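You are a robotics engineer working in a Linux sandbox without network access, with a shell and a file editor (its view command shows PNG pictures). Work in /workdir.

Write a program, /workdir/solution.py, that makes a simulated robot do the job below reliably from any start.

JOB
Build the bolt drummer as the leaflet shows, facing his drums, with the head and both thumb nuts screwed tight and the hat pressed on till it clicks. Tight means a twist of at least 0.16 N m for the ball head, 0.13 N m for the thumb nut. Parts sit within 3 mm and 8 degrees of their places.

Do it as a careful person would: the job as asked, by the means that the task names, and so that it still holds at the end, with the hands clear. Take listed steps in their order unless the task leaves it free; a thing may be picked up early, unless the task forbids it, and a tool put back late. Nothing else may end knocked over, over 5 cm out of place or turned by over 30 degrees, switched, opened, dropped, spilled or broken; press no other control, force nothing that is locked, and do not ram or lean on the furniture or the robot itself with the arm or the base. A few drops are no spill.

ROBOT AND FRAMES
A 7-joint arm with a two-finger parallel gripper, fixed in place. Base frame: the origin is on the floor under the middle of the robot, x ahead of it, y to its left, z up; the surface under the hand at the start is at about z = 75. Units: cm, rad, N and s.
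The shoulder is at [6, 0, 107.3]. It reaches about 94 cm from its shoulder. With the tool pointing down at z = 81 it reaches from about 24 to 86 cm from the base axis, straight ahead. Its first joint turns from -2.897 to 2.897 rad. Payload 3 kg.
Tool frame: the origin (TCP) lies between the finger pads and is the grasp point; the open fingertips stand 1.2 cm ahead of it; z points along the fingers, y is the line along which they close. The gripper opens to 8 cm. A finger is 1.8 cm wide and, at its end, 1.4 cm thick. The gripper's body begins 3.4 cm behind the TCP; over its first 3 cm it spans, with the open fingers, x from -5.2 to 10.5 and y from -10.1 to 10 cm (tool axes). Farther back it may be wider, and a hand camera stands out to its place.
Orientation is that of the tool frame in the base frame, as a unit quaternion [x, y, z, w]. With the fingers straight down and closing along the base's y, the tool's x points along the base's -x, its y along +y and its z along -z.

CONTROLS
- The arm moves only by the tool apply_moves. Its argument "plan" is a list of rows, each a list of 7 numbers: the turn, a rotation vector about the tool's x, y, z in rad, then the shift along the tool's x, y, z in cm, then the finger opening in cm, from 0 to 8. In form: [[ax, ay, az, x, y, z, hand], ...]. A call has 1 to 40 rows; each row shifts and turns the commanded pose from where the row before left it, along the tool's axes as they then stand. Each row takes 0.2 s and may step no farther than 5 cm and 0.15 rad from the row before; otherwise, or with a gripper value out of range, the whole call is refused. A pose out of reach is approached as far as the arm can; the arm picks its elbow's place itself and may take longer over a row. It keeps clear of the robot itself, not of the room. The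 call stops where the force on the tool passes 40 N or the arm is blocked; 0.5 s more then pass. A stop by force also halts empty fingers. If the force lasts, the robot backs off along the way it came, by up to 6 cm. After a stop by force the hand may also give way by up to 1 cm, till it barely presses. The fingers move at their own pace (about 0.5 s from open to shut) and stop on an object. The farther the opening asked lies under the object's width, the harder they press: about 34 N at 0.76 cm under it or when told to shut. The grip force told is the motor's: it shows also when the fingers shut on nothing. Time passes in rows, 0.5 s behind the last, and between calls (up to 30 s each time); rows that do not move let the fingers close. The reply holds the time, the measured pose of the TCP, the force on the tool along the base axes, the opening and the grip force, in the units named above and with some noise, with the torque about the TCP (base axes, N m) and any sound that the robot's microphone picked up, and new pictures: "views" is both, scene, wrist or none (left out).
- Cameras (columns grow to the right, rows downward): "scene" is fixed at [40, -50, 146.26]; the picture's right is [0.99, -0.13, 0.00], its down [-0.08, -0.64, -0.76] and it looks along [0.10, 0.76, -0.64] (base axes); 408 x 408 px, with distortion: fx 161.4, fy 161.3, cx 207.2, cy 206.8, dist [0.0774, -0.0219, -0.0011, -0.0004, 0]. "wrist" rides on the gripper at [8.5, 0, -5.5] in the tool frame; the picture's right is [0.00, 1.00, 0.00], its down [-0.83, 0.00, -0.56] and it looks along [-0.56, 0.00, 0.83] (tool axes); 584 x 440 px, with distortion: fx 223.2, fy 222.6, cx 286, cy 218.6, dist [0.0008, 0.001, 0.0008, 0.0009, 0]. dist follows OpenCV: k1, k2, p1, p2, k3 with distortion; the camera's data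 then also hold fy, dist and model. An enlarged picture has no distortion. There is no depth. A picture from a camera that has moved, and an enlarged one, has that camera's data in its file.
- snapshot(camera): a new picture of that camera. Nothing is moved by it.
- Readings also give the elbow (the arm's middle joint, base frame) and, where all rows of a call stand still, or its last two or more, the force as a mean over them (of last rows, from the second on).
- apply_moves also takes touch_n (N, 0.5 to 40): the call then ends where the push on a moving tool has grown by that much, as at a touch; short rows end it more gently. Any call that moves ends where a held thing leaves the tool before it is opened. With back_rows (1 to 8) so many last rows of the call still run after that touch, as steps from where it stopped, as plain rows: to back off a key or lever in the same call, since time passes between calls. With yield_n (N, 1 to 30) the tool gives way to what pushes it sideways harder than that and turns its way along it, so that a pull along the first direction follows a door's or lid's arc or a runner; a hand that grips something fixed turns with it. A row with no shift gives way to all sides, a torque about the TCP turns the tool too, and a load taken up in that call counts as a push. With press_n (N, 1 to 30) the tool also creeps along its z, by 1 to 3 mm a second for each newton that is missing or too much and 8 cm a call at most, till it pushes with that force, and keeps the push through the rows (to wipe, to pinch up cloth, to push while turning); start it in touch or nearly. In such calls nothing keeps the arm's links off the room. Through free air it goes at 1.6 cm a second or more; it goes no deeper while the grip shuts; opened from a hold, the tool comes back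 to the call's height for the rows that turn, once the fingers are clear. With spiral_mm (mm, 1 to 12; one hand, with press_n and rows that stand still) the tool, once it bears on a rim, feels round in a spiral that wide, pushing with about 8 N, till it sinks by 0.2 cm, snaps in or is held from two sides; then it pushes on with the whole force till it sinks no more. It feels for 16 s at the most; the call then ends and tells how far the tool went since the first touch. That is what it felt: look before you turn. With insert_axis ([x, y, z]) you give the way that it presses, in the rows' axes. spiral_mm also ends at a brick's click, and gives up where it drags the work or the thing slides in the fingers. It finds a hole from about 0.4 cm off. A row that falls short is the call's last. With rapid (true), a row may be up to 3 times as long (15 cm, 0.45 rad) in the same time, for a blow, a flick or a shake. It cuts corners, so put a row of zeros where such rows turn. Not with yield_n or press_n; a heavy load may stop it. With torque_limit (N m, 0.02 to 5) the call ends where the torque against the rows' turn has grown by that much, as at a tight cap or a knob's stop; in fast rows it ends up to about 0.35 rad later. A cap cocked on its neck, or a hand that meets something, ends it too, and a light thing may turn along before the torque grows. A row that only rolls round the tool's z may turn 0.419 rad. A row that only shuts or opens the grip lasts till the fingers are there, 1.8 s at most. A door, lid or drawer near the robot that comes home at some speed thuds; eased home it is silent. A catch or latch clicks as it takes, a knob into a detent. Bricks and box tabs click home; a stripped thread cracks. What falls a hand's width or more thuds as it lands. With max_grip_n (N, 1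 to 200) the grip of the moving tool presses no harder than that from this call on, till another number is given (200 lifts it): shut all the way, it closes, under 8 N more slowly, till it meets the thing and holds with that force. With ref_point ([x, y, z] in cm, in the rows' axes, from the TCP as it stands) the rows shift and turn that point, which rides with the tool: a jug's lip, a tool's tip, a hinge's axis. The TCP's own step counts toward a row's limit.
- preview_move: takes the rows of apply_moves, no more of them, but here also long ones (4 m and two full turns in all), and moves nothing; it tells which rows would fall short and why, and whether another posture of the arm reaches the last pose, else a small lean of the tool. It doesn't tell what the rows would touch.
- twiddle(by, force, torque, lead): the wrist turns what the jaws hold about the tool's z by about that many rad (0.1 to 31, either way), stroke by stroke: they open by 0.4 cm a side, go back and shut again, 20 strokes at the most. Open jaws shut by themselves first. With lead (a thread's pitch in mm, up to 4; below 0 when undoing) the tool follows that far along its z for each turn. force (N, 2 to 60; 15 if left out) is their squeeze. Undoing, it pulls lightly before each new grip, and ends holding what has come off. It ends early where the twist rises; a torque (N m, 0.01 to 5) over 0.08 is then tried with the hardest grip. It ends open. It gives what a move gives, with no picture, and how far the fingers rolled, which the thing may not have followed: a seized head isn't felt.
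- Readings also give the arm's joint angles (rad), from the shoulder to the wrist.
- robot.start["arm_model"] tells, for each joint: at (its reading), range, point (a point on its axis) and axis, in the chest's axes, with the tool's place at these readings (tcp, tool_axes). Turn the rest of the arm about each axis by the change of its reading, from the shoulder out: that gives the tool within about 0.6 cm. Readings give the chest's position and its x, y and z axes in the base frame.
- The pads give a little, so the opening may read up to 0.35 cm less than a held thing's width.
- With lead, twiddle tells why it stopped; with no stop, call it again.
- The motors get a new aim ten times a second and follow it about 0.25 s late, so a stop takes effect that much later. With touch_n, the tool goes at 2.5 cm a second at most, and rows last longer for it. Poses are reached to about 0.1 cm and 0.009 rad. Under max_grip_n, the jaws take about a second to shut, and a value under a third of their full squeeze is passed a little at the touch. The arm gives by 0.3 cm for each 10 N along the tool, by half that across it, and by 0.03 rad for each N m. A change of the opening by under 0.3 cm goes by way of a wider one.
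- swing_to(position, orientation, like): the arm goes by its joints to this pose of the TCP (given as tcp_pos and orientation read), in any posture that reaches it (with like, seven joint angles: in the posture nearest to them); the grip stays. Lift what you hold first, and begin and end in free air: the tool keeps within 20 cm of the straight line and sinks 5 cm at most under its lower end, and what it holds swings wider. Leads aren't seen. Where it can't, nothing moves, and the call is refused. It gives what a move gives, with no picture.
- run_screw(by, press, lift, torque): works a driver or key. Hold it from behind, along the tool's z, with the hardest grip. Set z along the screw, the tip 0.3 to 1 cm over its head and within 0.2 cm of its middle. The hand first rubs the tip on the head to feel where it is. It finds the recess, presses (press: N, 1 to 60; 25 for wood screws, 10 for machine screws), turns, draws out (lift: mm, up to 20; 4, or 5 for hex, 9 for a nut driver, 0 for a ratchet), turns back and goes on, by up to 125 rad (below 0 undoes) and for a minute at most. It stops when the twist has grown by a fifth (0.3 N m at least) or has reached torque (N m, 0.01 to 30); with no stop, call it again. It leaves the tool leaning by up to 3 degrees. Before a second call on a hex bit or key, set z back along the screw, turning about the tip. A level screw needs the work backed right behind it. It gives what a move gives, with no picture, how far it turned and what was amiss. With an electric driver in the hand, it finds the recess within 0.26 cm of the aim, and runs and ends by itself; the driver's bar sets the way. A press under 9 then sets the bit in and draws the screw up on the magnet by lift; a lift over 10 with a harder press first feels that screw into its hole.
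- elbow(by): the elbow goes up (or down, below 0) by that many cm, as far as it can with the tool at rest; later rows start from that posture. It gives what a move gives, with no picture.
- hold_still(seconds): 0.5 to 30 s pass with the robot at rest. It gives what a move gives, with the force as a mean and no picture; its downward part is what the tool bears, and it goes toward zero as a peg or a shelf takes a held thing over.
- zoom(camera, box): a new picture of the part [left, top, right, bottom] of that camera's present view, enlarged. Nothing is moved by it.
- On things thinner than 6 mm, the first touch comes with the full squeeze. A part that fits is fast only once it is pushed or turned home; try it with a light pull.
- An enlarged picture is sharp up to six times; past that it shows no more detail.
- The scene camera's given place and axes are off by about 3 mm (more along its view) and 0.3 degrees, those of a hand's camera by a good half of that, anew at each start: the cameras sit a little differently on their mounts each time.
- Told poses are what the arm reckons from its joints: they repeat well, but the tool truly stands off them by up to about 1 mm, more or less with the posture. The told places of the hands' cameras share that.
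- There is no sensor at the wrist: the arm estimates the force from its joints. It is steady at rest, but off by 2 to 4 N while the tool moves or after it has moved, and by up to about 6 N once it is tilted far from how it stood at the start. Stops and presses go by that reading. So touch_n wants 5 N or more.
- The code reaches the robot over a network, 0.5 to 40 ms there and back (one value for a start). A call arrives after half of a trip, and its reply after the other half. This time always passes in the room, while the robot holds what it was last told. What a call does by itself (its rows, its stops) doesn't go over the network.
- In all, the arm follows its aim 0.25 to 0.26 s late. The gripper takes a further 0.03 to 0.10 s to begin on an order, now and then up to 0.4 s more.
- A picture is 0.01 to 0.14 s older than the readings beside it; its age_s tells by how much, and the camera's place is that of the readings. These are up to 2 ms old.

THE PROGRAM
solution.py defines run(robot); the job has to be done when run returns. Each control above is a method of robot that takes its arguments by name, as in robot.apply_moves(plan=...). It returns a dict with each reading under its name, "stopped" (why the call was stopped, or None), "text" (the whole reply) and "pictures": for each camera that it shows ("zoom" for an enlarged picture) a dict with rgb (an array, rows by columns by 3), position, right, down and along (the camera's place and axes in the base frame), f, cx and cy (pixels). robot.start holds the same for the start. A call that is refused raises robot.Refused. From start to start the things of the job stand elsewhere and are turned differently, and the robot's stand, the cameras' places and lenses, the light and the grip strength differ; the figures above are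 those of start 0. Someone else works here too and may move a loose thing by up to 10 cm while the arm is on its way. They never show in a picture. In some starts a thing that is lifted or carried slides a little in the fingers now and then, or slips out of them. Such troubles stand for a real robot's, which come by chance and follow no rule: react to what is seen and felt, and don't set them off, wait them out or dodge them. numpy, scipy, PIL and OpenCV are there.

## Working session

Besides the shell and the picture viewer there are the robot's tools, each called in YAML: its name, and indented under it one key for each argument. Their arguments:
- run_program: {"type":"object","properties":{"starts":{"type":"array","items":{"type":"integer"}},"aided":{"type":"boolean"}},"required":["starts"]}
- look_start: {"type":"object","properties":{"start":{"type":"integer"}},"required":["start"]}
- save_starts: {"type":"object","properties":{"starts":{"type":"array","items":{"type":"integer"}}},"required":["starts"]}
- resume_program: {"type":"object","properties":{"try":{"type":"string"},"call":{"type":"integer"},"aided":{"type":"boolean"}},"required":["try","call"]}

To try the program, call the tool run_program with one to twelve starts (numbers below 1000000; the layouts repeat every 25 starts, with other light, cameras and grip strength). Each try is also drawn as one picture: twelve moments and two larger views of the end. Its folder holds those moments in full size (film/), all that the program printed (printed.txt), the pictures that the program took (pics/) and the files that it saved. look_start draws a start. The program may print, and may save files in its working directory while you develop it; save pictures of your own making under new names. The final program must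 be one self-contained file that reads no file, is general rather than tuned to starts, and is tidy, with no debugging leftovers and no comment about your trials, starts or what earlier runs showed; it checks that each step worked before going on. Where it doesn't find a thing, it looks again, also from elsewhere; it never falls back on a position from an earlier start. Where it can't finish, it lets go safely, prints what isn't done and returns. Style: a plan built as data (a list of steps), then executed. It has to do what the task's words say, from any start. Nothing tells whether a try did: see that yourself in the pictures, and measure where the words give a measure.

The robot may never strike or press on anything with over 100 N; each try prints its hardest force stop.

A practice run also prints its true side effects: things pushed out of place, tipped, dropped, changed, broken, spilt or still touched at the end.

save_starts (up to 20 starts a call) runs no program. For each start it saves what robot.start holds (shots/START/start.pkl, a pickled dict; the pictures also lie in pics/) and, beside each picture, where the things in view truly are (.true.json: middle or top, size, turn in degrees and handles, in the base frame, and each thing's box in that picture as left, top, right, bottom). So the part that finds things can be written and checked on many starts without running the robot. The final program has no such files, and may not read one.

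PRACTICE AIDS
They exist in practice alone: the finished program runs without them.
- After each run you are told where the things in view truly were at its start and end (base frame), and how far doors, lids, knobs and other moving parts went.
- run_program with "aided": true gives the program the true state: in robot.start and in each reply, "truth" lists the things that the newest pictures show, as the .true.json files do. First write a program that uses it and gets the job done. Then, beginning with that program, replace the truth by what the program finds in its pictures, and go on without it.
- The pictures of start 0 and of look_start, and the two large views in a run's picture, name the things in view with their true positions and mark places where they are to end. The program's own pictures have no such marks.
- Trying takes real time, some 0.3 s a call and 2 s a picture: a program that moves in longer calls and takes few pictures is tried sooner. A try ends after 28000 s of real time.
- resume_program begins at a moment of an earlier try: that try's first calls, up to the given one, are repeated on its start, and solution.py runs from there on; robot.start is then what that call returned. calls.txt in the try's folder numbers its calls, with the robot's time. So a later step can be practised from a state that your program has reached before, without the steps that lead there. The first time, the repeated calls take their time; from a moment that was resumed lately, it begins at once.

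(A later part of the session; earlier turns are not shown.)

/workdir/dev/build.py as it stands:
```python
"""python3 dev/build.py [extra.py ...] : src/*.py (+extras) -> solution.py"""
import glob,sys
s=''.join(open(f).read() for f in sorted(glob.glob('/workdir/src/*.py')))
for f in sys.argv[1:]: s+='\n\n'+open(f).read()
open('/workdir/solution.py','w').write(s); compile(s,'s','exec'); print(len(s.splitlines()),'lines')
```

run_program:
  starts: [0,1,2,3,4,5,6,7,8,9,10,12]
  aided: true

```text
start 0: the program ran to its end; ended at 1001 s after 554 calls; force stops 0; side effects: none; picture: runs/036_start0/film.png
truly, at the start (base frame, cm): long nut middle [36.5, 65.3, 76.5], turned 12.0 degrees; wide washer middle [52.7, 35.7, 76.9], turned -45.0 degrees; leg nut middle [26.8, 73.3, 75.9], turned -142.0 degrees; coil spring middle [59.7, 32.7, 77.1], turned 103.0 degrees; arm nut middle [53.9, 19.3, 77.3], turned -45.0 degrees; small cymbal middle [15.2, 60.5, 76.9], turned -45.0 degrees; felt washer middle [24.7, 39.6, 76.8], turned -45.0 degrees; small cymbal middle [61.5, 26.9, 76.9], turned -45.0 degrees; tall sleeve middle [21.6, 56.2, 78.9], turned -45.0 degrees; large cymbal middle [10.6, 53.0, 76.9], turned -45.0 degrees; brass sleeve middle [33.5, 35.2, 76.8], turned -61.0 degrees; brass sleeve middle [15.6, 49.2, 76.8], turned -109.0 degrees; copper drum middle [35.9, 11.3, 75.8], turned -153.0 degrees; six-sided drum middle [7.8, 60.7, 76.3], turned -6.0 degrees; ball bearing middle [24.5, 23.0, 75.6], turned 133.0 degrees; ball head middle [40.9, 60.3, 76.5], turned -173.0 degrees
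truly, at the end (base frame, cm): long nut middle [41.2, 45.4, 78.1], turned 12.0 degrees; wide washer middle [43.4, 44.2, 76.7], turned -30.0 degrees; leg nut middle [26.8, 73.3, 75.9], turned -142.0 degrees; coil spring middle [59.7, 32.7, 77.1], turned 103.0 degrees; arm nut middle [53.9, 19.3, 77.3], turned -45.0 degrees; steel sleeve middle [33.9, 49.7, 78.9], turned -42.0 degrees; small cymbal middle [33.9, 49.7, 82.1], turned -105.0 degrees; small cymbal middle [33.9, 49.7, 81.1], turned 33.0 degrees; tall sleeve middle [45.4, 38.1, 79.9], turned -77.0 degrees; large cymbal middle [45.4, 38.0, 83.1], turned -45.0 degrees; brass sleeve middle [34.1, 44.3, 77.8], turned -118.0 degrees; copper drum middle [34.2, 44.4, 79.9], turned -93.0 degrees; six-sided drum middle [40.1, 38.4, 79.9], turned 74.0 degrees; ball bearing middle [35.4, 39.7, 78.7], turned 135.0 degrees; ball head middle [40.9, 60.3, 76.5], turned -173.0 degrees; steel hat middle [26.3, 32.1, 76.2], turned 31.0 degrees
truly, parts that move: right alt key slides from 0 (shut) to 4 (open) mm: -0 at the start, -0 to -0 on the way, -0 at the end
DROP near wide washer
wide washer: dropped
wide washer: there is no way to take it
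wide washer: there is no way to take it
wide washer: there is no way to take it
wide washer: there is no way to take it
   FAILED too long
DROP any copper drum
copper drum: dropped
   done 171
DROP over tall sleeve
tall sleeve: dropped
   done 49
DROP any small cymbal
small cymbal: dropped
   done 129
The drummer is built.
real 2552 calls 554 clock 1000.9

start 1: the program ran to its end; ended at 1247 s after 834 calls; force stops 0; side effects: none; picture: runs/036_start1/film.png
truly, at the start (base frame, cm): long nut middle [41.9, 57.1, 76.5], turned 117.0 degrees; leg nut middle [48.4, 46.1, 76.2], turned -41.0 degrees; coil spring middle [68.3, 14.1, 77.1], turned 100.0 degrees; arm nut middle [65.8, 3.5, 77.6], turned 123.0 degrees; steel sleeve middle [61.2, 8.1, 77.9], turned -45.0 degrees; small cymbal middle [29.3, 46.3, 76.9], turned -45.0 degrees; felt washer middle [38.9, 25.5, 76.8], turned -45.0 degrees; tall sleeve middle [35.7, 42.1, 78.9], turned -45.0 degrees; large cymbal middle [24.7, 38.9, 76.9], turned -45.0 degrees; brass sleeve middle [31.1, 17.9, 76.2], turned 49.0 degrees; brass sleeve middle [54.0, -5.4, 76.2], turned -165.0 degrees; copper drum middle [40.9, 18.6, 76.4], turned 76.0 degrees; six-sided drum middle [28.4, 28.1, 76.4], turned 0.0 degrees; ball bearing middle [35.6, 11.4, 77.0], turned -111.0 degrees; ball head middle [55.8, 44.3, 76.5], turned 19.0 degrees; steel hat middle [43.6, 10.5, 76.2], turned 50.0 degrees
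truly, at the end (base frame, cm): long nut middle [55.4, 31.3, 78.1], turned -165.0 degrees; wide washer middle [55.4, 31.4, 79.7], turned 172.0 degrees; leg nut middle [60.0, 14.0, 77.6], turned 179.0 degrees; coil spring middle [68.3, 14.2, 77.1], turned 100.0 degrees; arm nut middle [65.8, 3.5, 77.6], turned 123.0 degrees; steel sleeve middle [48.0, 35.6, 78.9], turned -46.0 degrees; small cymbal middle [48.0, 35.5, 81.1], turned -30.0 degrees; small cymbal middle [48.0, 35.6, 82.1], turned 74.0 degrees; tall sleeve middle [59.6, 23.9, 79.9], turned -46.0 degrees; large cymbal middle [59.6, 23.9, 83.1], turned -44.0 degrees; brass sleeve middle [48.3, 30.2, 77.8], turned 139.0 degrees; copper drum middle [48.3, 30.3, 79.9], turned 91.0 degrees; six-sided drum middle [54.3, 24.2, 79.9], turned 8.0 degrees; ball bearing middle [49.6, 25.6, 78.7], turned -45.0 degrees; ball head middle [55.8, 44.3, 76.5], turned 19.0 degrees; steel hat middle [43.6, 10.5, 76.2], turned 50.0 degrees
truly, parts that move: right control key slides from 0 (shut) to 4 (open) mm: -0 at the start, -0 to -0 on the way, -0 at the end; menu key slides from 0 (shut) to 4 (open) mm: -0 at the start, -0 to -0 on the way, -0 at the end; space key slides from 0 (shut) to 4 (open) mm: -0 at the start, -0 to -0 on the way, -0 at the end; right alt key slides from 0 (shut) to 4 (open) mm: -0 at the start, -0 to -0 on the way, -0 at the end; right shift key slides from 0 (shut) to 4 (open) mm: -0 at the start, -0 to -0 on the way, -0 at the end; left control key slides from 0 (shut) to 4 (open) mm: -0 at the start, -0 to -0 on the way, -0 at the end; system key slides from 0 (shut) to 4 (open) mm: -0 at the start, -0 to -0 on the way, -0 at the end; left alt key slides from 0 (shut) to 4 (open) mm: -0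 at the start, -0 to -0 on the way, -0 at the end
DROP any wide washer
wide washer: dropped
   done 230
DROP over six-sided drum
six-sided drum: dropped
   done 94
DROP over leg nut
leg nut: dropped
leg nut: it is not on its post
   FAILED too long
DROP near large cymbal
large cymbal: dropped
large cymbal: the fingers did not close on it
   done 197
DROP over thumb nut
thumb nut: dropped
thumb nut: it is not on its post
thumb nut: it does not go onto its post
thumb nut: it does not go onto its post
   FAILED too long
Stopped: time. Not done: thumb nut.
real 3251 calls 834 clock 1247.4

start 2: the program ran to its end; ended at 1181 s after 713 calls; force stops 0; side effects: none; picture: runs/036_start2/film.png
truly, at the start (base frame, cm): long nut middle [40.4, 71.6, 77.1], turned -91.0 degrees; wide washer middle [66.8, 49.9, 76.9], turned -45.0 degrees; leg nut middle [32.1, 79.3, 76.5], turned 117.0 degrees; coil spring middle [74.3, 45.3, 77.1], turned 106.0 degrees; arm nut middle [66.8, 38.2, 77.6], turned 130.0 degrees; steel sleeve middle [61.2, 36.4, 77.9], turned -45.0 degrees; small cymbal middle [29.3, 74.6, 76.9], turned -45.0 degrees; felt washer middle [38.9, 53.7, 76.8], turned -45.0 degrees; small cymbal middle [75.7, 41.0, 76.9], turned -45.0 degrees; tall sleeve middle [35.7, 70.4, 78.9], turned -45.0 degrees; large cymbal middle [24.7, 67.2, 76.9], turned -45.0 degrees; brass sleeve middle [59.1, 26.9, 76.8], turned -129.0 degrees; copper drum middle [35.7, 41.4, 75.8], turned -101.0 degrees; six-sided drum middle [27.6, 58.5, 76.4], turned 4.0 degrees; ball bearing middle [53.1, 24.9, 77.0], turned -44.0 degrees; ball head middle [54.0, 72.0, 76.2], turned 124.0 degrees
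truly, at the end (base frame, cm): long nut middle [55.4, 59.6, 78.1], turned -46.0 degrees; wide washer middle [55.4, 59.6, 79.7], turned -45.0 degrees; leg nut middle [50.5, 64.1, 78.9], turned 114.0 degrees; coil spring middle [74.3, 45.3, 77.1], turned 106.0 degrees; arm nut middle [66.8, 38.2, 77.6], turned 130.0 degrees; steel sleeve middle [48.0, 64.0, 84.3], turned -165.0 degrees; small cymbal middle [29.3, 74.6, 76.9], turned -45.0 degrees; felt washer middle [38.9, 53.7, 76.8], turned -45.0 degrees; small cymbal middle [75.7, 41.0, 76.9], turned -45.0 degrees; tall sleeve middle [59.6, 52.3, 79.9], turned -30.0 degrees; large cymbal middle [24.8, 67.2, 76.9], turned -45.0 degrees; brass sleeve middle [48.3, 58.4, 77.8], turned 101.0 degrees; copper drum middle [48.3, 58.4, 79.9], turned -106.0 degrees; six-sided drum middle [54.4, 52.5, 79.9], turned -166.0 degrees; ball bearing middle [49.7, 53.9, 78.7], turned -45.0 degrees; ball head middle [54.0, 72.0, 76.2], turned 124.0 degrees
truly, parts that move: left control key slides from 0 (shut) to 4 (open) mm: -0 at the start, -0 to -0 on the way, -0 at the end; left alt key slides from 0 (shut) to 4 (open) mm: -0 at the start, -0 to -0 on the way, -0 at the end; space key slides from 0 (shut) to 4 (open) mm: -0 at the start, -0 to -0 on the way, -0 at the end; kitchen scale tare button slides from 0 (shut) to 2 (open) mm: -0 at the start, -0 to -0 on the way, -0 at the end; system key slides from 0 (shut) to 4 (open) mm: -0 at the start, -0 to -0 on the way, -0 at the end
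DROP near leg nut
leg nut: dropped
   FAILED the leg nut is nowhere to be seen
steel sleeve: it is not on its post
steel sleeve: it is not where it was seen
steel sleeve: it is not where it was seen
   FAILED too long
Stopped: time. Not done: coil spring, small cymbal, arm nut, large cymbal, felt washer, ball head, small cymbal, hat, thumb nut, thumb nut.
real 3009 calls 713 clock 1180.9

start 3: the program ran to its end; ended at 1434 s after 636 calls; force stops 0; side effects: none; picture: runs/036_start3/film.png
truly, at the start (base frame, cm): long nut middle [78.5, 18.1, 77.1], turned 40.0 degrees; wide washer middle [82.5, -12.0, 76.9], turned -90.0 degrees; leg nut middle [87.7, 30.2, 76.1], turned 54.0 degrees; coil spring middle [85.6, -8.1, 77.1], turned 27.0 degrees; arm nut middle [56.6, -14.1, 76.4], turned -43.0 degrees; steel sleeve middle [69.0, -17.5, 77.9], turned -90.0 degrees; small cymbal middle [73.5, 32.0, 76.9], turned -90.0 degrees; felt washer middle [65.5, 10.5, 76.8], turned -90.0 degrees; small cymbal middle [82.5, -24.5, 76.9], turned -90.0 degrees; tall sleeve middle [75.0, 24.5, 78.9], turned -90.0 degrees; large cymbal middle [65.0, 30.0, 76.9], turned -90.0 degrees; brass sleeve middle [78.9, 27.4, 76.8], turned -133.0 degrees; brass sleeve middle [59.7, 4.1, 76.8], turned 61.0 degrees; copper drum middle [65.7, -2.6, 76.4], turned 105.0 degrees; six-sided drum middle [57.3, 9.0, 76.2], turned -129.0 degrees; ball bearing middle [58.7, -21.1, 77.6], turned 178.0 degrees
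truly, at the end (base frame, cm): long nut middle [81.3, 3.0, 78.1], turned 31.0 degrees; wide washer middle [81.3, 3.0, 79.8], turned -89.0 degrees; leg nut middle [79.8, 3.1, 79.0], turned -91.0 degrees; coil spring middle [81.3, 3.0, 82.6], turned 16.0 degrees; arm nut middle [79.0, 3.0, 83.7], turned -88.0 degrees; steel sleeve middle [79.1, 11.2, 78.9], turned -45.0 degrees; small cymbal middle [79.1, 11.2, 81.1], turned 73.0 degrees; felt washer middle [81.0, -2.0, 77.0], turned -60.0 degrees; small cymbal middle [82.5, -24.5, 76.9], turned -90.0 degrees; tall sleeve middle [79.1, -5.2, 79.9], turned -11.0 degrees; large cymbal middle [79.1, -5.2, 83.1], turned 134.0 degrees; copper drum middle [75.5, 7.2, 79.9], turned 124.0 degrees; six-sided drum middle [75.5, -1.2, 79.9], turned -90.0 degrees; ball bearing middle [73.2, 3.0, 78.7], turned -90.0 degrees; ball head middle [91.6, 15.5, 76.5], turned 97.0 degrees; steel hat middle [73.5, -16.3, 76.2], turned 5.0 degrees
truly, parts that move: space key slides from 0 (shut) to 4 (open) mm: -0 at the start, -0 to -0 on the way, -0 at the end; left control key slides from 0 (shut) to 4 (open) mm: -0 at the start, -0 to -0 on the way, -0 at the end; system key slides from 0 (shut) to 4 (open) mm: -0 at the start, -0 to -0 on the way, -0 at the end; left alt key slides from 0 (shut) to 4 (open) mm: -0 at the start, -0 to -0 on the way, -0 at the end
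copper drum: stopped in row 1: the held thing left the tool; the commanded pose is now the measured one
copper drum: it is not where it was seen
copper drum: stopped in row 10: the held thing left the tool; the commanded pose is now the measured one
DROP any tall sleeve
tall sleeve: dropped
   done 575
DROP over small cymbal
small cymbal: dropped
   done 48
DROP over large cymbal
large cymbal: dropped
   done 54
DROP any felt washer
felt washer: dropped
felt washer: there is no way to take it
felt washer: there is no way to take it
felt washer: there is no way to take it
felt washer: there is no way to take it
felt washer: there is no way to take it
felt washer: there is no way to take it
felt washer: there is no way to take it
felt washer: there is no way to take it
   FAILED too long
Stopped: time. Not done: ball head, small cymbal, hat, thumb nut, thumb nut.
real 3440 calls 636 clock 1433.6

start 4: the program ran to its end; ended at 1494 s after 741 calls; force stops 0; side effects: none; picture: runs/036_start4/film.png
truly, at the start (base frame, cm): long nut middle [27.1, 67.2, 77.1], turned -51.0 degrees; wide washer middle [59.7, 35.7, 76.9], turned -45.0 degrees; leg nut middle [44.7, 60.8, 75.9], turned -125.0 degrees; coil spring middle [66.9, 22.9, 77.1], turned 167.0 degrees; arm nut middle [60.7, 17.8, 77.6], turned -127.0 degrees; steel sleeve middle [54.1, 22.3, 77.9], turned -45.0 degrees; small cymbal middle [22.2, 60.5, 76.9], turned -45.0 degrees; felt washer middle [31.8, 39.6, 76.8], turned -45.0 degrees; small cymbal middle [68.6, 26.9, 76.9], turned -45.0 degrees; tall sleeve middle [28.6, 56.2, 78.9], turned -45.0 degrees; large cymbal middle [17.7, 53.0, 76.9], turned -45.0 degrees; brass sleeve middle [22.8, 41.2, 76.8], turned 12.0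 degrees; brass sleeve middle [38.8, 19.3, 75.6], turned 135.0 degrees; copper drum middle [28.3, 42.9, 76.4], turned 93.0 degrees; six-sided drum middle [38.0, 23.9, 76.4], turned 144.0 degrees; ball bearing middle [46.6, 10.5, 75.6], turned -88.0 degrees
truly, at the end (base frame, cm): long nut middle [48.3, 45.5, 78.1], turned -165.0 degrees; wide washer middle [48.2, 45.5, 79.8], turned 135.0 degrees; leg nut middle [47.2, 44.4, 79.0], turned -42.0 degrees; coil spring middle [48.3, 45.4, 82.6], turned 178.0 degrees; arm nut middle [46.7, 43.8, 83.7], turned -43.0 degrees; steel sleeve middle [40.9, 49.7, 78.9], turned -12.0 degrees; small cymbal middle [40.9, 49.7, 81.1], turned 121.0 degrees; felt washer middle [31.8, 39.6, 76.8], turned -45.0 degrees; small cymbal middle [68.6, 26.9, 76.9], turned -45.0 degrees; tall sleeve middle [52.5, 38.1, 79.9], turned -180.0 degrees; large cymbal middle [17.7, 53.0, 76.9], turned -45.0 degrees; brass sleeve middle [41.2, 44.3, 77.8], turned -18.0 degrees; brass sleeve middle [47.2, 38.3, 77.8], turned -165.0 degrees; copper drum middle [41.2, 44.3, 79.9], turned 63.0 degrees; six-sided drum middle [49.5, 40.8, 77.4], turned 135.0 degrees; ball bearing middle [42.5, 39.7, 78.7], turned 135.0 degrees
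truly, parts that move: menu key slides from 0 (shut) to 4 (open) mm: -0 at the start, -0 to -0 on the way, -0 at the end; right control key slides from 0 (shut) to 4 (open) mm: -0 at the start, -0 to -0 on the way, -0 at the end; function key slides from 0 (shut) to 4 (open) mm: -0 at the start, -0 to -0 on the way, -0 at the end; right alt key slides from 0 (shut) to 4 (open) mm: -0 at the start, -0 to -0 on the way, -0 at the end
DROP near six-sided drum
six-sided drum: dropped
six-sided drum: the arm falls short of its aim
six-sided drum: the arm falls short of its aim
six-sided drum: the arm falls short of its aim
six-sided drum: the arm falls short of its aim
six-sided drum: the arm falls short of its aim
six-sided drum: the arm falls short of its aim
six-sided drum: the arm falls short of its aim
six-sided drum: the arm falls short of its aim
six-sided drum: the arm falls short of its aim
   FAILED too long
DROP near steel sleeve
steel sleeve: dropped
   done 228
DROP over coil spring
coil spring: dropped
   done 43
DROP near arm nut
arm nut: dropped
   done 619
Stopped: time. Not done: large cymbal, felt washer, ball head, small cymbal, hat, thumb nut, thumb nut.
real 3139 calls 741 clock 1494.4

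start 5: the program ran to its end; ended at 1108 s after 663 calls; force stops 0; side effects: none; picture: runs/036_start5/film.png
truly, at the start (base frame, cm): long nut middle [19.6, 64.9, 75.8], turned -4.0 degrees; wide washer middle [47.0, 57.5, 76.9], turned 0.0 degrees; leg nut middle [10.2, 56.7, 76.5], turned -152.0 degrees; coil spring middle [58.0, 53.5, 77.1], turned 76.0 degrees; arm nut middle [55.9, 31.6, 77.4], turned 98.0 degrees; steel sleeve middle [52.5, 44.0, 77.9], turned 0.0 degrees; small cymbal middle [3.0, 48.5, 76.9], turned 0.0 degrees; felt washer middle [24.5, 40.5, 76.8], turned 0.0 degrees; small cymbal middle [59.5, 57.5, 76.9], turned 0.0 degrees; tall sleeve middle [10.5, 50.0, 78.9], turned 0.0 degrees; large cymbal middle [5.0, 40.0, 76.9], turned 0.0 degrees; brass sleeve middle [12.8, 31.5, 75.6], turned 0.0 degrees; brass sleeve middle [19.8, 53.0, 76.8], turned -176.0 degrees; copper drum middle [18.5, 31.3, 75.8], turned 63.0 degrees; six-sided drum middle [16.2, 47.8, 76.4], turned -63.0 degrees; ball bearing middle [42.5, 33.7, 77.6], turned 167.0 degrees
truly, at the end (base frame, cm): long nut middle [32.0, 56.2, 78.1], turned -129.0 degrees; wide washer middle [32.1, 56.3, 79.8], turned 150.0 degrees; leg nut middle [32.0, 54.8, 79.0], turned -1.0 degrees; coil spring middle [32.0, 56.3, 82.6], turned 73.0 degrees; arm nut middle [32.0, 54.0, 83.7], turned 2.0 degrees; steel sleeve middle [23.8, 54.0, 78.9], turned 75.0 degrees; small cymbal middle [3.0, 48.5, 76.9], turned 0.0 degrees; felt washer middle [24.5, 40.5, 76.8], turned -2.0 degrees; small cymbal middle [23.8, 54.1, 81.1], turned 74.0 degrees; tall sleeve middle [40.1, 54.1, 79.9], turned 29.0 degrees; large cymbal middle [40.2, 54.1, 83.1], turned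 -60.0 degrees; brass sleeve middle [27.8, 50.5, 77.8], turned -163.0 degrees; copper drum middle [27.9, 50.5, 79.9], turned 3.0 degrees; six-sided drum middle [36.2, 50.5, 79.9], turned 0.0 degrees; ball bearing middle [32.0, 50.3, 77.7], turned 136.0 degrees; ball head middle [5.0, 65.9, 76.5], turned -115.0 degrees
truly, parts that move: right control key slides from 0 (shut) to 4 (open) mm: -0 at the start, -0 to -0 on the way, -0 at the end; space key slides from 0 (shut) to 4 (open) mm: -0 at the start, -0 to -0 on the way, -0 at the end; right alt key slides from 0 (shut) to 4 (open) mm: -0 at the start, -0 to -0 on the way, -0 at the end; function key slides from 0 (shut) to 4 (open) mm: -0 at the start, -0 to -0 on the way, -0 at the end; menu key slides from 0 (shut) to 4 (open) mm: -0 at the start, -0 to -0 on the way, -0 at the end
DROP any leg nut
leg nut: dropped
   done 486
DROP any small cymbal
small cymbal: dropped
small cymbal: the fingers did not close on it
small cymbal: it lies in the fingers so that it can't be put there
   done 354
DROP near large cymbal
large cymbal: dropped
   done 208
Stopped: time. Not done: felt washer, ball head, small cymbal, hat, thumb nut, thumb nut.
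real 2875 calls 663 clock 1107.7

start 6: the program ran to its end; ended at 1159 s after 612 calls; force stops 0; side effects: none; picture: runs/036_start6/film.png
truly, at the start (base frame, cm): wide washer middle [66.8, 42.8, 76.9], turned -45.0 degrees; leg nut middle [35.8, 70.2, 76.5], turned 35.0 degrees; coil spring middle [73.4, 30.7, 77.1], turned -37.0 degrees; arm nut middle [37.4, 35.3, 76.4], turned -79.0 degrees; steel sleeve middle [61.2, 29.4, 77.9], turned -45.0 degrees; small cymbal middle [29.3, 67.5, 76.9], turned -45.0 degrees; felt washer middle [38.9, 46.7, 76.8], turned -45.0 degrees; small cymbal middle [75.6, 34.0, 76.9], turned -45.0 degrees; large cymbal middle [24.7, 60.1, 76.9], turned -45.0 degrees; brass sleeve middle [23.8, 44.8, 76.2], turned -103.0 degrees; brass sleeve middle [62.5, 38.4, 76.8], turned 77.0 degrees; copper drum middle [31.0, 48.7, 76.4], turned -164.0 degrees; six-sided drum middle [28.8, 53.5, 76.4], turned -42.0 degrees; ball bearing middle [57.3, 33.4, 77.6], turned -90.0 degrees; ball head middle [32.0, 74.8, 77.1], turned 14.0 degrees; steel hat middle [67.8, 35.6, 76.2], turned 71.0 degrees
truly, at the end (base frame, cm): long nut middle [55.4, 52.5, 78.1], turned -164.0 degrees; wide washer middle [58.8, 54.7, 75.7], turned -56.0 degrees; leg nut middle [35.8, 70.2, 76.5], turned 35.0 degrees; coil spring middle [73.4, 30.7, 77.1], turned -37.0 degrees; arm nut middle [37.4, 35.3, 76.4], turned -79.0 degrees; steel sleeve middle [47.9, 56.8, 78.9], turned -34.0 degrees; small cymbal middle [47.9, 56.8, 82.1], turned 120.0 degrees; small cymbal middle [48.0, 56.8, 81.1], turned -45.0 degrees; tall sleeve middle [59.6, 45.2, 79.9], turned -15.0 degrees; large cymbal middle [59.5, 45.2, 83.1], turned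 -165.0 degrees; copper drum middle [48.2, 51.4, 79.9], turned -164.0 degrees; six-sided drum middle [54.3, 45.5, 79.9], turned -105.0 degrees; ball bearing middle [49.7, 46.9, 78.7], turned 135.0 degrees; ball head middle [32.0, 74.8, 77.1], turned 14.0 degrees; steel hat middle [67.8, 35.6, 76.2], turned 71.0 degrees; thumb nut middle [19.4, 69.7, 75.5], turned -35.0 degrees
truly, parts that move: space key slides from 0 (shut) to 4 (open) mm: -0 at the start, -0 to -0 on the way, -0 at the end
DROP near wide washer
wide washer: dropped
wide washer: there is no way to take it
wide washer: there is no way to take it
wide washer: there is no way to take it
wide washer: there is no way to take it
wide washer: there is no way to take it
   FAILED too long
six-sided drum: it is not where it was seen
DROP near six-sided drum
six-sided drum: dropped
   done 197
DROP any tall sleeve
tall sleeve: dropped
   done 135
DROP near large cymbal
large cymbal: dropped
   done 294
Stopped: time. Not done: thumb nut.
real 2823 calls 612 clock 1158.7

start 7: the program ran to its end; ended at 1191 s after 794 calls; force stops 0; side effects: none; picture: runs/036_start7/film.png
truly, at the start (base frame, cm): long nut middle [41.4, 73.4, 77.1], turned -118.0 degrees; wide washer middle [66.8, 42.8, 76.9], turned -45.0 degrees; leg nut middle [35.0, 72.5, 77.9], turned -44.0 degrees; coil spring middle [68.4, 37.4, 77.1], turned -127.0 degrees; arm nut middle [46.8, 29.7, 77.1], turned -135.0 degrees; steel sleeve middle [61.2, 29.4, 77.9], turned -45.0 degrees; small cymbal middle [29.3, 67.5, 76.9], turned -45.0 degrees; felt washer middle [38.9, 46.7, 76.8], turned -45.0 degrees; small cymbal middle [75.6, 34.0, 76.9], turned -45.0 degrees; tall sleeve middle [35.7, 63.3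, 78.9], turned -45.0 degrees; large cymbal middle [24.7, 60.1, 76.9], turned -45.0 degrees; brass sleeve middle [30.3, 45.1, 76.8], turned -96.0 degrees; brass sleeve middle [66.7, 33.3, 76.8], turned -74.0 degrees; copper drum middle [67.0, 27.3, 76.4], turned -28.0 degrees; six-sided drum middle [33.0, 60.2, 76.4], turned 151.0 degrees; ball bearing middle [48.5, 19.8, 77.0], turned -120.0 degrees
truly, at the end (base frame, cm): long nut middle [55.3, 52.5, 78.1], turned -105.0 degrees; wide washer middle [55.4, 52.6, 79.8], turned -59.0 degrees; leg nut middle [54.3, 51.5, 79.0], turned -43.0 degrees; coil spring middle [55.4, 52.5, 82.6], turned -22.0 degrees; arm nut middle [59.9, 57.9, 78.5], turned -45.0 degrees; steel sleeve middle [48.0, 56.7, 78.9], turned -31.0 degrees; small cymbal middle [48.0, 56.8, 82.1], turned 119.0 degrees; small cymbal middle [48.0, 56.8, 81.1], turned 0.0 degrees; tall sleeve middle [59.6, 45.2, 79.9], turned -30.0 degrees; large cymbal middle [59.5, 45.1, 83.1], turned 0.0 degrees; brass sleeve middle [48.3, 51.4, 77.8], turned 18.0 degrees; copper drum middle [48.3, 51.4, 79.9], turned -13.0 degrees; six-sided drum middle [54.2, 45.4, 79.9], turned 15.0 degrees; ball bearing middle [49.6, 46.8, 78.7], turned 135.0 degrees; ball head middle [48.8, 66.1, 77.1], turned 81.0 degrees; steel hat middle [63.1, 19.3, 76.2], turned -169.0 degrees
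truly, parts that move: left alt key slides from 0 (shut) to 4 (open) mm: -0 at the start, -0 to -0 on the way, -0 at the end; space key slides from 0 (shut) to 4 (open) mm: -0 at the start, -0 to -0 on the way, -0 at the end; left control key slides from 0 (shut) to 4 (open) mm: -0 at the start, -0 to -0 on the way, -0 at the end; kitchen scale tare button slides from 0 (shut) to 2 (open) mm: -0 at the start, -0 to -0 on the way, -0 at the end
DROP over ball bearing
ball bearing: dropped
   done 74
DROP over wide washer
wide washer: dropped
   done 69
DROP any coil spring
coil spring: dropped
   done 266
DROP near arm nut
arm nut: dropped
   FAILED the arm nut is nowhere to be seen
DROP over small cymbal
small cymbal: dropped
   done 55
DROP any thumb nut
thumb nut: dropped
thumb nut: there is no way to take it
thumb nut: there is no way to take it
thumb nut: there is no way to take it
thumb nut: there is no way to take it
thumb nut: there is no way to take it
thumb nut: there is no way to take it
thumb nut: there is no way to take it
thumb nut: there is no way to take it
thumb nut: there is no way to take it
thumb nut: there is no way to take it
thumb nut: there is no way to take it
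   FAILED the thumb nut could not be put on
The drummer is built.
real 2920 calls 794 clock 1191.0

start 8: the program ran to its end; ended at 1529 s after 1024 calls; force stops 0; side effects: none; picture: runs/036_start8/film.png
truly, at the start (base frame, cm): long nut middle [27.6, 60.5, 77.1], turned 60.0 degrees; wide washer middle [59.7, 28.7, 76.9], turned -45.0 degrees; leg nut middle [39.3, 57.0, 76.0], turned 27.0 degrees; coil spring middle [63.3, 18.3, 77.1], turned 16.0 degrees; arm nut middle [61.0, 12.2, 77.3], turned -45.0 degrees; steel sleeve middle [54.1, 15.2, 77.9], turned -45.0 degrees; small cymbal middle [22.3, 53.4, 76.9], turned -45.0 degrees; felt washer middle [31.8, 32.5, 76.8], turned -45.0 degrees; small cymbal middle [68.6, 19.8, 76.9], turned -45.0 degrees; tall sleeve middle [28.6, 49.2, 78.9], turned -45.0 degrees; large cymbal middle [17.7, 46.0, 76.9], turned -45.0 degrees; brass sleeve middle [17.6, 33.4, 75.6], turned -46.0 degrees; brass sleeve middle [56.9, 23.3, 76.8], turned 135.0 degrees; copper drum middle [43.7, 5.2, 75.8], turned 176.0 degrees; six-sided drum middle [14.3, 36.0, 75.8], turned -16.0 degrees; ball bearing middle [31.9, 24.8, 77.6], turned -178.0 degrees
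truly, at the end (base frame, cm): long nut middle [48.3, 38.4, 78.1], turned 136.0 degrees; wide washer middle [59.7, 28.7, 76.9], turned -45.0 degrees; leg nut middle [39.3, 57.0, 76.0], turned 27.0 degrees; coil spring middle [63.3, 18.3, 77.1], turned 16.0 degrees; arm nut middle [61.0, 12.2, 77.3], turned -45.0 degrees; steel sleeve middle [40.9, 42.6, 78.9], turned -46.0 degrees; small cymbal middle [40.9, 42.6, 82.1], turned -135.0 degrees; small cymbal middle [41.0, 42.7, 81.1], turned -45.0 degrees; tall sleeve middle [52.6, 31.1, 79.9], turned -46.0 degrees; large cymbal middle [52.5, 31.1, 83.1], turned -45.0 degrees; brass sleeve middle [41.2, 37.3, 77.8], turned -179.0 degrees; copper drum middle [41.2, 37.3, 79.9], turned -169.0 degrees; six-sided drum middle [47.2, 31.3, 79.9], turned 15.0 degrees; ball bearing middle [17.2, 51.0, 77.6], turned -31.0 degrees; ball head middle [34.0, 67.1, 76.5], turned -139.0 degrees; steel hat middle [33.6, 15.4, 75.6], turned 151.0 degrees
long nut: stopped in row 7: the held thing left the tool; the commanded pose is now the measured one
DROP near ball bearing
ball bearing: dropped
   FAILED the ball bearing is nowhere to be seen
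DROP over large cymbal
large cymbal: dropped
   done 53
DROP any felt washer
felt washer: dropped
felt washer: it does not go onto its post
   done 454
thumb nut: that is a ball bearing
DROP near thumb nut
thumb nut: dropped
thumb nut: there is no way to take it
thumb nut: there is no way to take it
   FAILED too long
The drummer is built.
real 3460 calls 1024 clock 1528.5

start 9: the program ran to its end; ended at 1112 s after 651 calls; force stops 0; side effects: none; picture: runs/036_start9/film.png
truly, at the start (base frame, cm): long nut middle [81.4, 21.6, 77.1], turned -55.0 degrees; wide washer middle [77.5, -7.0, 76.9], turned -90.0 degrees; leg nut middle [80.9, 35.5, 76.3], turned 29.0 degrees; coil spring middle [74.5, -13.5, 77.1], turned 38.0 degrees; arm nut middle [52.1, -20.6, 77.0], turned 117.0 degrees; steel sleeve middle [64.0, -12.5, 77.9], turned -90.0 degrees; small cymbal middle [68.5, 37.0, 76.9], turned -90.0 degrees; felt washer middle [60.5, 15.5, 76.8], turned -90.0 degrees; small cymbal middle [77.5, -19.5, 76.9], turned -90.0 degrees; tall sleeve middle [70.0, 29.5, 78.9], turned -90.0 degrees; large cymbal middle [60.0, 35.0, 76.9], turned -90.0 degrees; brass sleeve middle [59.4, 10.5, 76.8], turned 36.0 degrees; brass sleeve middle [64.4, -19.5, 76.8], turned 13.0 degrees; copper drum middle [60.5, 3.7, 76.4], turned 118.0 degrees; six-sided drum middle [49.6, 6.2, 75.8], turned 179.0 degrees; ball bearing middle [48.7, -9.8, 77.0], turned -131.0 degrees
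truly, at the end (base frame, cm): long nut middle [76.3, 8.0, 78.1], turned -157.0 degrees; wide washer middle [76.3, 8.0, 79.8], turned -109.0 degrees; leg nut middle [74.8, 8.0, 79.0], turned -90.0 degrees; coil spring middle [76.3, 8.0, 82.6], turned 94.0 degrees; arm nut middle [74.1, 7.9, 83.7], turned -88.0 degrees; steel sleeve middle [74.0, 16.2, 78.9], turned -45.0 degrees; small cymbal middle [68.5, 37.0, 76.9], turned -90.0 degrees; felt washer middle [60.5, 15.5, 76.8], turned -90.0 degrees; small cymbal middle [74.1, 16.2, 81.1], turned -67.0 degrees; tall sleeve middle [74.1, -0.2, 79.9], turned 155.0 degrees; large cymbal middle [60.0, 35.0, 76.9], turned -90.0 degrees; brass sleeve middle [70.5, 12.2, 77.8], turned -122.0 degrees; copper drum middle [70.5, 12.2, 79.9], turned 119.0 degrees; six-sided drum middle [70.4, 3.7, 79.9], turned 146.0 degrees; ball bearing middle [68.1, 8.0, 78.7], turned -90.0 degrees; ball head middle [74.8, 23.0, 77.1], turned -63.0 degrees
DROP near long nut
long nut: dropped
   done 468
six-sided drum: stopped in row 7: the held thing left the tool; the commanded pose is now the measured one
DROP any leg nut
leg nut: dropped
   done 475
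DROP near tall sleeve
tall sleeve: dropped
   done 148
DROP any coil spring
coil spring: dropped
   done 395
DROP over arm nut
arm nut: dropped
   done 137
Stopped: time. Not done: large cymbal, felt washer, ball head, small cymbal, hat, thumb nut, thumb nut.
real 2831 calls 651 clock 1111.9

start 10: the program ran to its end; ended at 1168 s after 667 calls; force stops 0; side effects: none; picture: runs/036_start10/film.png
truly, at the start (base frame, cm): long nut middle [34.2, 66.4, 76.5], turned -171.0 degrees; wide washer middle [59.8, 28.6, 76.9], turned -45.0 degrees; coil spring middle [64.1, 26.1, 77.1], turned -165.0 degrees; arm nut middle [55.8, 19.4, 77.6], turned 138.0 degrees; steel sleeve middle [54.1, 15.2, 77.9], turned -45.0 degrees; felt washer middle [31.8, 32.5, 76.8], turned -45.0 degrees; small cymbal middle [68.6, 19.8, 76.9], turned -45.0 degrees; tall sleeve middle [28.6, 49.1, 78.9], turned -45.0 degrees; large cymbal middle [17.7, 46.0, 76.9], turned -45.0 degrees; copper drum middle [50.4, 12.5, 76.4], turned -66.0 degrees; six-sided drum middle [24.6, 25.1, 75.8], turned 161.0 degrees; ball bearing middle [45.8, 3.9, 77.0], turned 70.0 degrees; ball head middle [43.7, 57.4, 76.5], turned -105.0 degrees; steel hat middle [40.4, 9.3, 75.6], turned 7.0 degrees; thumb nut middle [35.7, 24.1, 76.1], turned -134.0 degrees; steel plinth middle [45.6, 35.7, 81.1], turned -45.0 degrees
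truly, at the end (base frame, cm): long nut middle [48.3, 38.4, 78.1], turned -45.0 degrees; wide washer middle [48.3, 38.4, 79.8], turned -43.0 degrees; leg nut middle [47.2, 37.3, 79.0], turned -43.0 degrees; coil spring middle [48.3, 38.4, 82.6], turned -134.0 degrees; arm nut middle [46.7, 36.7, 83.7], turned -43.0 degrees; steel sleeve middle [40.9, 42.6, 78.9], turned -45.0 degrees; small cymbal middle [22.3, 53.4, 76.9], turned -45.0 degrees; felt washer middle [31.8, 32.5, 76.8], turned -45.0 degrees; small cymbal middle [44.0, 39.4, 76.8], turned -61.0 degrees; tall sleeve middle [52.5, 31.0, 79.9], turned -46.0 degrees; large cymbal middle [52.5, 31.0, 83.1], turned -45.0 degrees; brass sleeve middle [41.2, 37.2, 77.8], turned 129.0 degrees; copper drum middle [41.2, 37.3, 79.9], turned -20.0 degrees; six-sided drum middle [47.2, 31.2, 79.9], turned 134.0 degrees; ball bearing middle [42.6, 32.7, 78.7], turned 135.0 degrees; ball head middle [48.3, 38.4, 87.2], turned -103.0 degrees
truly, parts that move: kitchen scale tare button slides from 0 (shut) to 2 (open) mm: -0 at the start, -0 to -0 on the way, -0 at the end; c key slides from 0 (shut) to 4 (open) mm: -0 at the start, -0 to -0 on the way, -0 at the end; right alt key slides from 0 (shut) to 4 (open) mm: -0 at the start, -0 to -0 on the way, -0 at the end
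DROP over ball bearing
ball bearing: dropped
   done 207
DROP near small cymbal
small cymbal: dropped
small cymbal: there is no way to take it
small cymbal: there is no way to take it
small cymbal: there is no way to take it
small cymbal: there is no way to take it
small cymbal: there is no way to take it
small cymbal: there is no way to take it
small cymbal: there is no way to take it
small cymbal: there is no way to take it
small cymbal: there is no way to take it
small cymbal: there is no way to take it
small cymbal: there is no way to take it
   FAILED the small cymbal could not be put on
arm nut: the fingers did not close on it
DROP near arm nut
arm nut: dropped
   done 458
Stopped: time. Not done: thumb nut, thumb nut.
real 2802 calls 667 clock 1168.0

start 12: the program ran to its end; ended at 1196 s after 732 calls; force stops 0; side effects: none; picture: runs/036_start12/film.png
truly, at the start (base frame, cm): long nut middle [29.9, 77.7, 76.5], turned 97.0 degrees; wide washer middle [49.1, 46.3, 76.9], turned -45.0 degrees; leg nut middle [34.2, 70.6, 76.0], turned -19.0 degrees; coil spring middle [54.7, 34.7, 77.1], turned 23.0 degrees; arm nut middle [50.4, 29.9, 77.3], turned -45.0 degrees; steel sleeve middle [43.5, 32.9, 77.9], turned -45.0 degrees; small cymbal middle [11.7, 71.1, 76.9], turned -45.0 degrees; small cymbal middle [58.0, 37.5, 76.9], turned -45.0 degrees; tall sleeve middle [18.0, 66.8, 78.9], turned -45.0 degrees; large cymbal middle [7.1, 63.6, 76.9], turned -45.0 degrees; brass sleeve middle [5.2, 72.9, 76.2], turned 11.0 degrees; brass sleeve middle [49.4, 38.4, 76.8], turned 135.0 degrees; copper drum middle [29.8, 37.3, 76.4], turned -32.0 degrees; six-sided drum middle [28.1, 28.4, 75.8], turned -5.0 degrees; ball bearing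 middle [41.2, 30.4, 77.6], turned 124.0 degrees; ball head middle [21.2, 73.4, 77.1], turned -14.0 degrees
truly, at the end (base frame, cm): long nut middle [37.7, 56.0, 78.1], turned -164.0 degrees; wide washer middle [37.7, 56.0, 79.7], turned -44.0 degrees; leg nut middle [36.6, 54.9, 79.0], turned -47.0 degrees; coil spring middle [37.7, 56.1, 82.6], turned 28.0 degrees; arm nut middle [36.2, 56.1, 80.0], turned -39.0 degrees; steel sleeve middle [30.3, 60.3, 78.9], turned 0.0 degrees; small cymbal middle [11.7, 71.1, 76.9], turned -45.0 degrees; felt washer middle [30.4, 60.3, 81.7], turned -92.0 degrees; small cymbal middle [30.4, 60.3, 81.1], turned -30.0 degrees; tall sleeve middle [41.9, 48.7, 79.9], turned -180.0 degrees; large cymbal middle [41.9, 48.7, 83.1], turned 180.0 degrees; copper drum middle [30.6, 54.9, 79.9], turned -33.0 degrees; six-sided drum middle [36.6, 49.0, 79.9], turned -45.0 degrees; ball bearing middle [31.9, 50.3, 78.7], turned 135.0 degrees; ball head middle [21.2, 73.4, 77.1], turned -14.0 degrees; steel hat middle [26.2, 43.3, 76.2], turned 90.0 degrees
truly, parts that move: kitchen scale tare button slides from 0 (shut) to 2 (open) mm: -0 at the start, -0 to -0 on the way, -0 at the end; dock copy button slides from 0 (shut) to 2 (open) mm: -0 at the start, -0 to -0 on the way, -0 at the end; dock power button slides from 0 (shut) to 2 (open) mm: -0 at the start, -0 to -0 on the way, -0 at the end; system key slides from 0 (shut) to 4 (open) mm: -0 at the start, -0 to -0 on the way, -0 at the end; left alt key slides from 0 (shut) to 4 (open) mm: -0 at the start, -0 to -0 on the way, -0 at the end; right control key slides from 0 (shut) to 4 (open) mm: -0 at the start, -0 to -0 on the way, -0 at the end; function key slides from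 0 (shut) to 4 (open) mm: -0 at the start, -0 to -0 on the way, -0 at the end; space key slides from 0 (shut) to 4 (open) mm: -0 at the start, -0 to -0 on the way, -0 at the end
DROP any six-sided drum
six-sided drum: dropped
   done 234
DROP any arm nut
arm nut: dropped
   FAILED the arm nut is nowhere to be seen
Stopped: time. Not done: ball head, small cymbal, hat, thumb nut, thumb nut.
real 2907 calls 732 clock 1195.9
```

```bash
cd /workdir && python3 dev/build.py && for s in 0 1 2 3 4 5 6 7 8 9 10 12; do echo "=== $s"; grep -hE "# (DROP|FELL|FAILED|SNATCH|RESCUED|AFTER)" runs/036_start$s/log.txt | cut -c5-170 | awk '!(/^ *SNATCH/ && p ~ /None/ && $0 ~ /None/){print} {p=$0}' | grep -v AFTER | sed 's/  */ /g' | cut -c1-150; done
```

```text
2404 lines
=== 0
 DROP near wide washer [ 2.4 9.5 91.6]
 FELL wide washer [ 2.5 9.5 76.6] t0 y15
 SNATCH [ 2.4 9.51 76.63] z[-0. 0. 1.] yaw 0.0 None t 1
 FAILED too long
 DROP any copper drum [ 5.3 8.5 87.5]
 FELL copper drum [ 5.3 8.5 77.3] t0 y-108
 DROP over tall sleeve [ 8.3 6.6 86.1]
 FELL tall sleeve [ 8.3 6.6 79.8] t0 y-32
 DROP any small cymbal [ 2.4 1.2 85.9]
 FELL small cymbal [-29.1 1. 76.8] t0 y0|small cymbal [ 4.9 0.7 78. ] t59 y24
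=== 1
 DROP any wide washer [ 6.1 -1. 89.2]
 FELL wide washer [ 6. -3.5 75.6] t180 y-167
 DROP over six-sided drum [ 4.2 3. 81.8]
 FELL six-sided drum [ 4.3 3.1 79.8] t0 y53
 DROP over leg nut [ 0. 8.8 88.2]
 FELL leg nut [ 0.1 5.3 78.5] t175 y-2
 SNATCH [ 0.13 3.54 77.92] z[-0. -0.08 -1. ] yaw -2.2 w 1.23 open 2.8 back 0 lean 14 path [0. 0. 0.] t 5
 RESCUED
 FAILED too long
 DROP near large cymbal [ 7.5 9.7 88.6]
 FELL large cymbal [ 7.8 9.9 76.7] t0 y0
 DROP over thumb nut [-8.4 6.7 85.1]
 FELL thumb nut [-8.5 6.9 83.4] t40 y-163
 FAILED too long
=== 2
 DROP near leg nut [-5.4 8.5 92.2]
 FELL leg nut [-6.6 8.6 78.8] t141 y159
 FAILED the leg nut is nowhere to be seen
 FAILED too long
=== 3
 DROP any tall sleeve [-0.1 6.4 88.1]
 FELL tall sleeve [ 4. 5.4 77.1] t90 y-46
 SNATCH [ 1.52 3.06 77.26] z[ 0.73 0.69 -0.02] yaw -135.7 w 1.48 open 4.1 back 0 lean 14 path [-0.2 0.2 0.4] t 3
 RESCUED
 DROP over small cymbal [-8.2 6.7 84.9]
 FELL small cymbal [-8.2 6.7 81. ] t0 y163|small cymbal [27.5 10.2 76.8] t0 y0
 DROP over large cymbal [ 8.2 6.6 85.9]
 FELL large cymbal [ 8.2 6.7 83. ] t0 y-136
 DROP any felt washer [ 4.9 8.5 86.2]
 FELL felt washer [ 5. 8.6 76.9] t0 y30
 SNATCH [ 4.97 8.52 76.63] z[0. 0. 1.] yaw -0.0 None t 1
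 FAILED too long
=== 4
 DROP near six-sided drum [ 4.2 6.2 85.6]
 FELL six-sided drum [ 4.2 6.3 77.3] t0 y-180
 FAILED too long
 DROP near steel sleeve [-10. 8.4 88.6]
 FELL steel sleeve [-12.9 8.6 76.1] t90 y90
 DROP over coil spring [ 0.1 8.7 88.4]
 FELL coil spring [ 0. 8.7 82.5] t1 y-143
 DROP near arm nut [-2. 8.8 91.6]
 FELL arm nut [-8.9 7.9 77. ] t147 y108
 SNATCH [-6.93 8.51 78.08] z[ 0.52 0.16 -0.84] yaw 108.2 w 0.24 open 1.6 back 0 lean 0 path [ 1. -0.8 3. ] t 3
 RESCUED
=== 5
 DROP any leg nut [ 2.1 -1.2 89.2]
 FELL leg nut [ 2.7 -1.7 76.8] t25 y-16
 DROP any small cymbal [-6.5 2.3 85.7]
 FELL small cymbal [-28.9 1. 76.8] t0 y0|small cymbal [-10.6 2. 76.3] t147 y20
 SNATCH [-10.75 2.18 76.66] z[ 0.55 0.01 -0.84] yaw -180.0 w 3.40 open 5.0 back 2 lean 16 path [-0.2 0.4 1.4] t 2
 DROP near large cymbal [ 8.8 4.1 93.1]
 FELL large cymbal [ 9. 3.6 76.7] t180 y20
=== 6
 DROP near wide washer [ 1.1 10.8 91.5]
 FELL wide washer [ 1. 12.7 75.6] t0 y-11
 SNATCH [ 0.95 12.78 75.65] z[0. 0. 1.] yaw 0.0 None t 0
 FAILED too long
 DROP near six-sided drum [ 9.3 3. 85.6]
 FELL six-sided drum [ 9.3 2.9 77.3] t0 y-0
 DROP any tall sleeve [-9.1 4.6 87.1]
 FELL tall sleeve [-9.1 4.5 79.8] t0 y15
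 DROP near large cymbal [ 6.6 8.2 89. ]
 FELL large cymbal [ 6.1 9. 76.7] t180 y-145
 SNATCH [ 6.03 9.21 77.17] z[-0. 0. -1.] yaw -180.0 w 4.80 open 6.2 back 0 lean 0 path [0. 0. 0.] t 4
 RESCUED
=== 7
 DROP over ball bearing [ 0. 1.3 81. ]
 FELL ball bearing [ 0. 0.7 78.6] t25 y-180
 DROP over wide washer [-0. 8.8 88.2]
 FELL wide washer [ 0.1 8.8 79.6] t0 y-14
 DROP any coil spring [ 1.9 -0.9 89.2]
 FELL coil spring [ 3.5 -8.8 76.2] t90 y8
 DROP near arm nut [-0.2 12.4 92.2]
 FELL arm nut [-0.6 15.8 78.4] t123 y0
 FAILED the arm nut is nowhere to be seen
 DROP over small cymbal [-8.1 6.6 84.8]
 FELL small cymbal [-8.3 6.6 82. ] t1 y166|small cymbal [-8.2 6.7 81. ] t0 y45
 DROP any thumb nut [-6.6 5.3 87. ]
 FELL thumb nut [-5.4 4.2 77. ] t180 y10
 SNATCH [-5.36 4.21 76.45] z[0. 0. 1.] yaw -0.0 None t 1
 FAILED the thumb nut could not be put on
=== 8
 DROP near ball bearing [-2.9 0.2 84.5]
 FELL ball bearing [-30.9 -4.4 77.5] t117 y14
 FAILED the ball bearing is nowhere to be seen
 DROP over large cymbal [ 8.2 6.7 85.8]
 FELL large cymbal [ 8.2 6.7 83. ] t0 y1
 DROP any felt washer [-4.7 9.5 86. ]
 FELL felt washer [-4.8 9.4 76.9] t0 y13
 DROP near thumb nut [ 7.1 8.6 89.4]
 FELL thumb nut [ 3.6 15.2 76.3] t125 y-71
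 SNATCH [27.49 1.61 77.68] z[ 0. -0. 1.] yaw -0.1 None t 4
 FAILED too long
=== 9
 DROP near long nut [ 3. 3.9 92.2]
 FELL long nut [-1.2 6.2 77.4] t90 y-157
 DROP any leg nut [-1.4 8.1 91.1]
 FELL leg nut [-2.6 8.8 78.1] t97 y87
 DROP near tall sleeve [11.6 10.2 89.9]
 FELL tall sleeve [11.7 10.1 78.9] t0 y-135
 DROP any coil spring [ 3.3 6.9 89.2]
 FELL coil spring [ 3.3 6.8 78.1] t0 y143
 SNATCH [ 3.29 6.81 76.6 ] z[-0. 0. 1.] yaw 0.0 w 1.44 open 2.1 back 0 lean 16 path [0. 0. 0.] t 3
 RESCUED
 DROP over arm nut [-0. 8.7 88.2]
 FELL arm nut [ 0.1 6.7 83.7] t1 y2
=== 10
 DROP over ball bearing [ 0.1 0.1 81. ]
 FELL ball bearing [ 0.1 0.8 78.6] t0 y-180
 DROP near small cymbal [-4. 4.2 88.5]
 FELL small cymbal [-3.8 6.5 76.7] t180 y-16
 SNATCH [-3.82 6.59 77.21] z[ 0. 0. -1.] yaw -180.0 None t 2
 FAILED the small cymbal could not be put on
 DROP near arm nut [ 2. 8.7 91.6]
 FELL arm nut [-0.5 11.3 78.5] t76 y-27
=== 12
 DROP any six-sided drum [-8.8 2.3 83.9]
 FELL six-sided drum [-8.8 2.4 77.4] t0 y120
 DROP any arm nut [-1.7 9.8 89.7]
 FELL arm nut [-1.2 7.9 80. ] t57 y6
 FAILED the arm nut is nowhere to be seen
 SNATCH [-7.61 -7. 76.46] z[-0. -0. 1.] yaw -0.0 w 1.38 open 3.0 back 0 lean 14 path [0.2 0. 0.2] t 1
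 RESCUED
```

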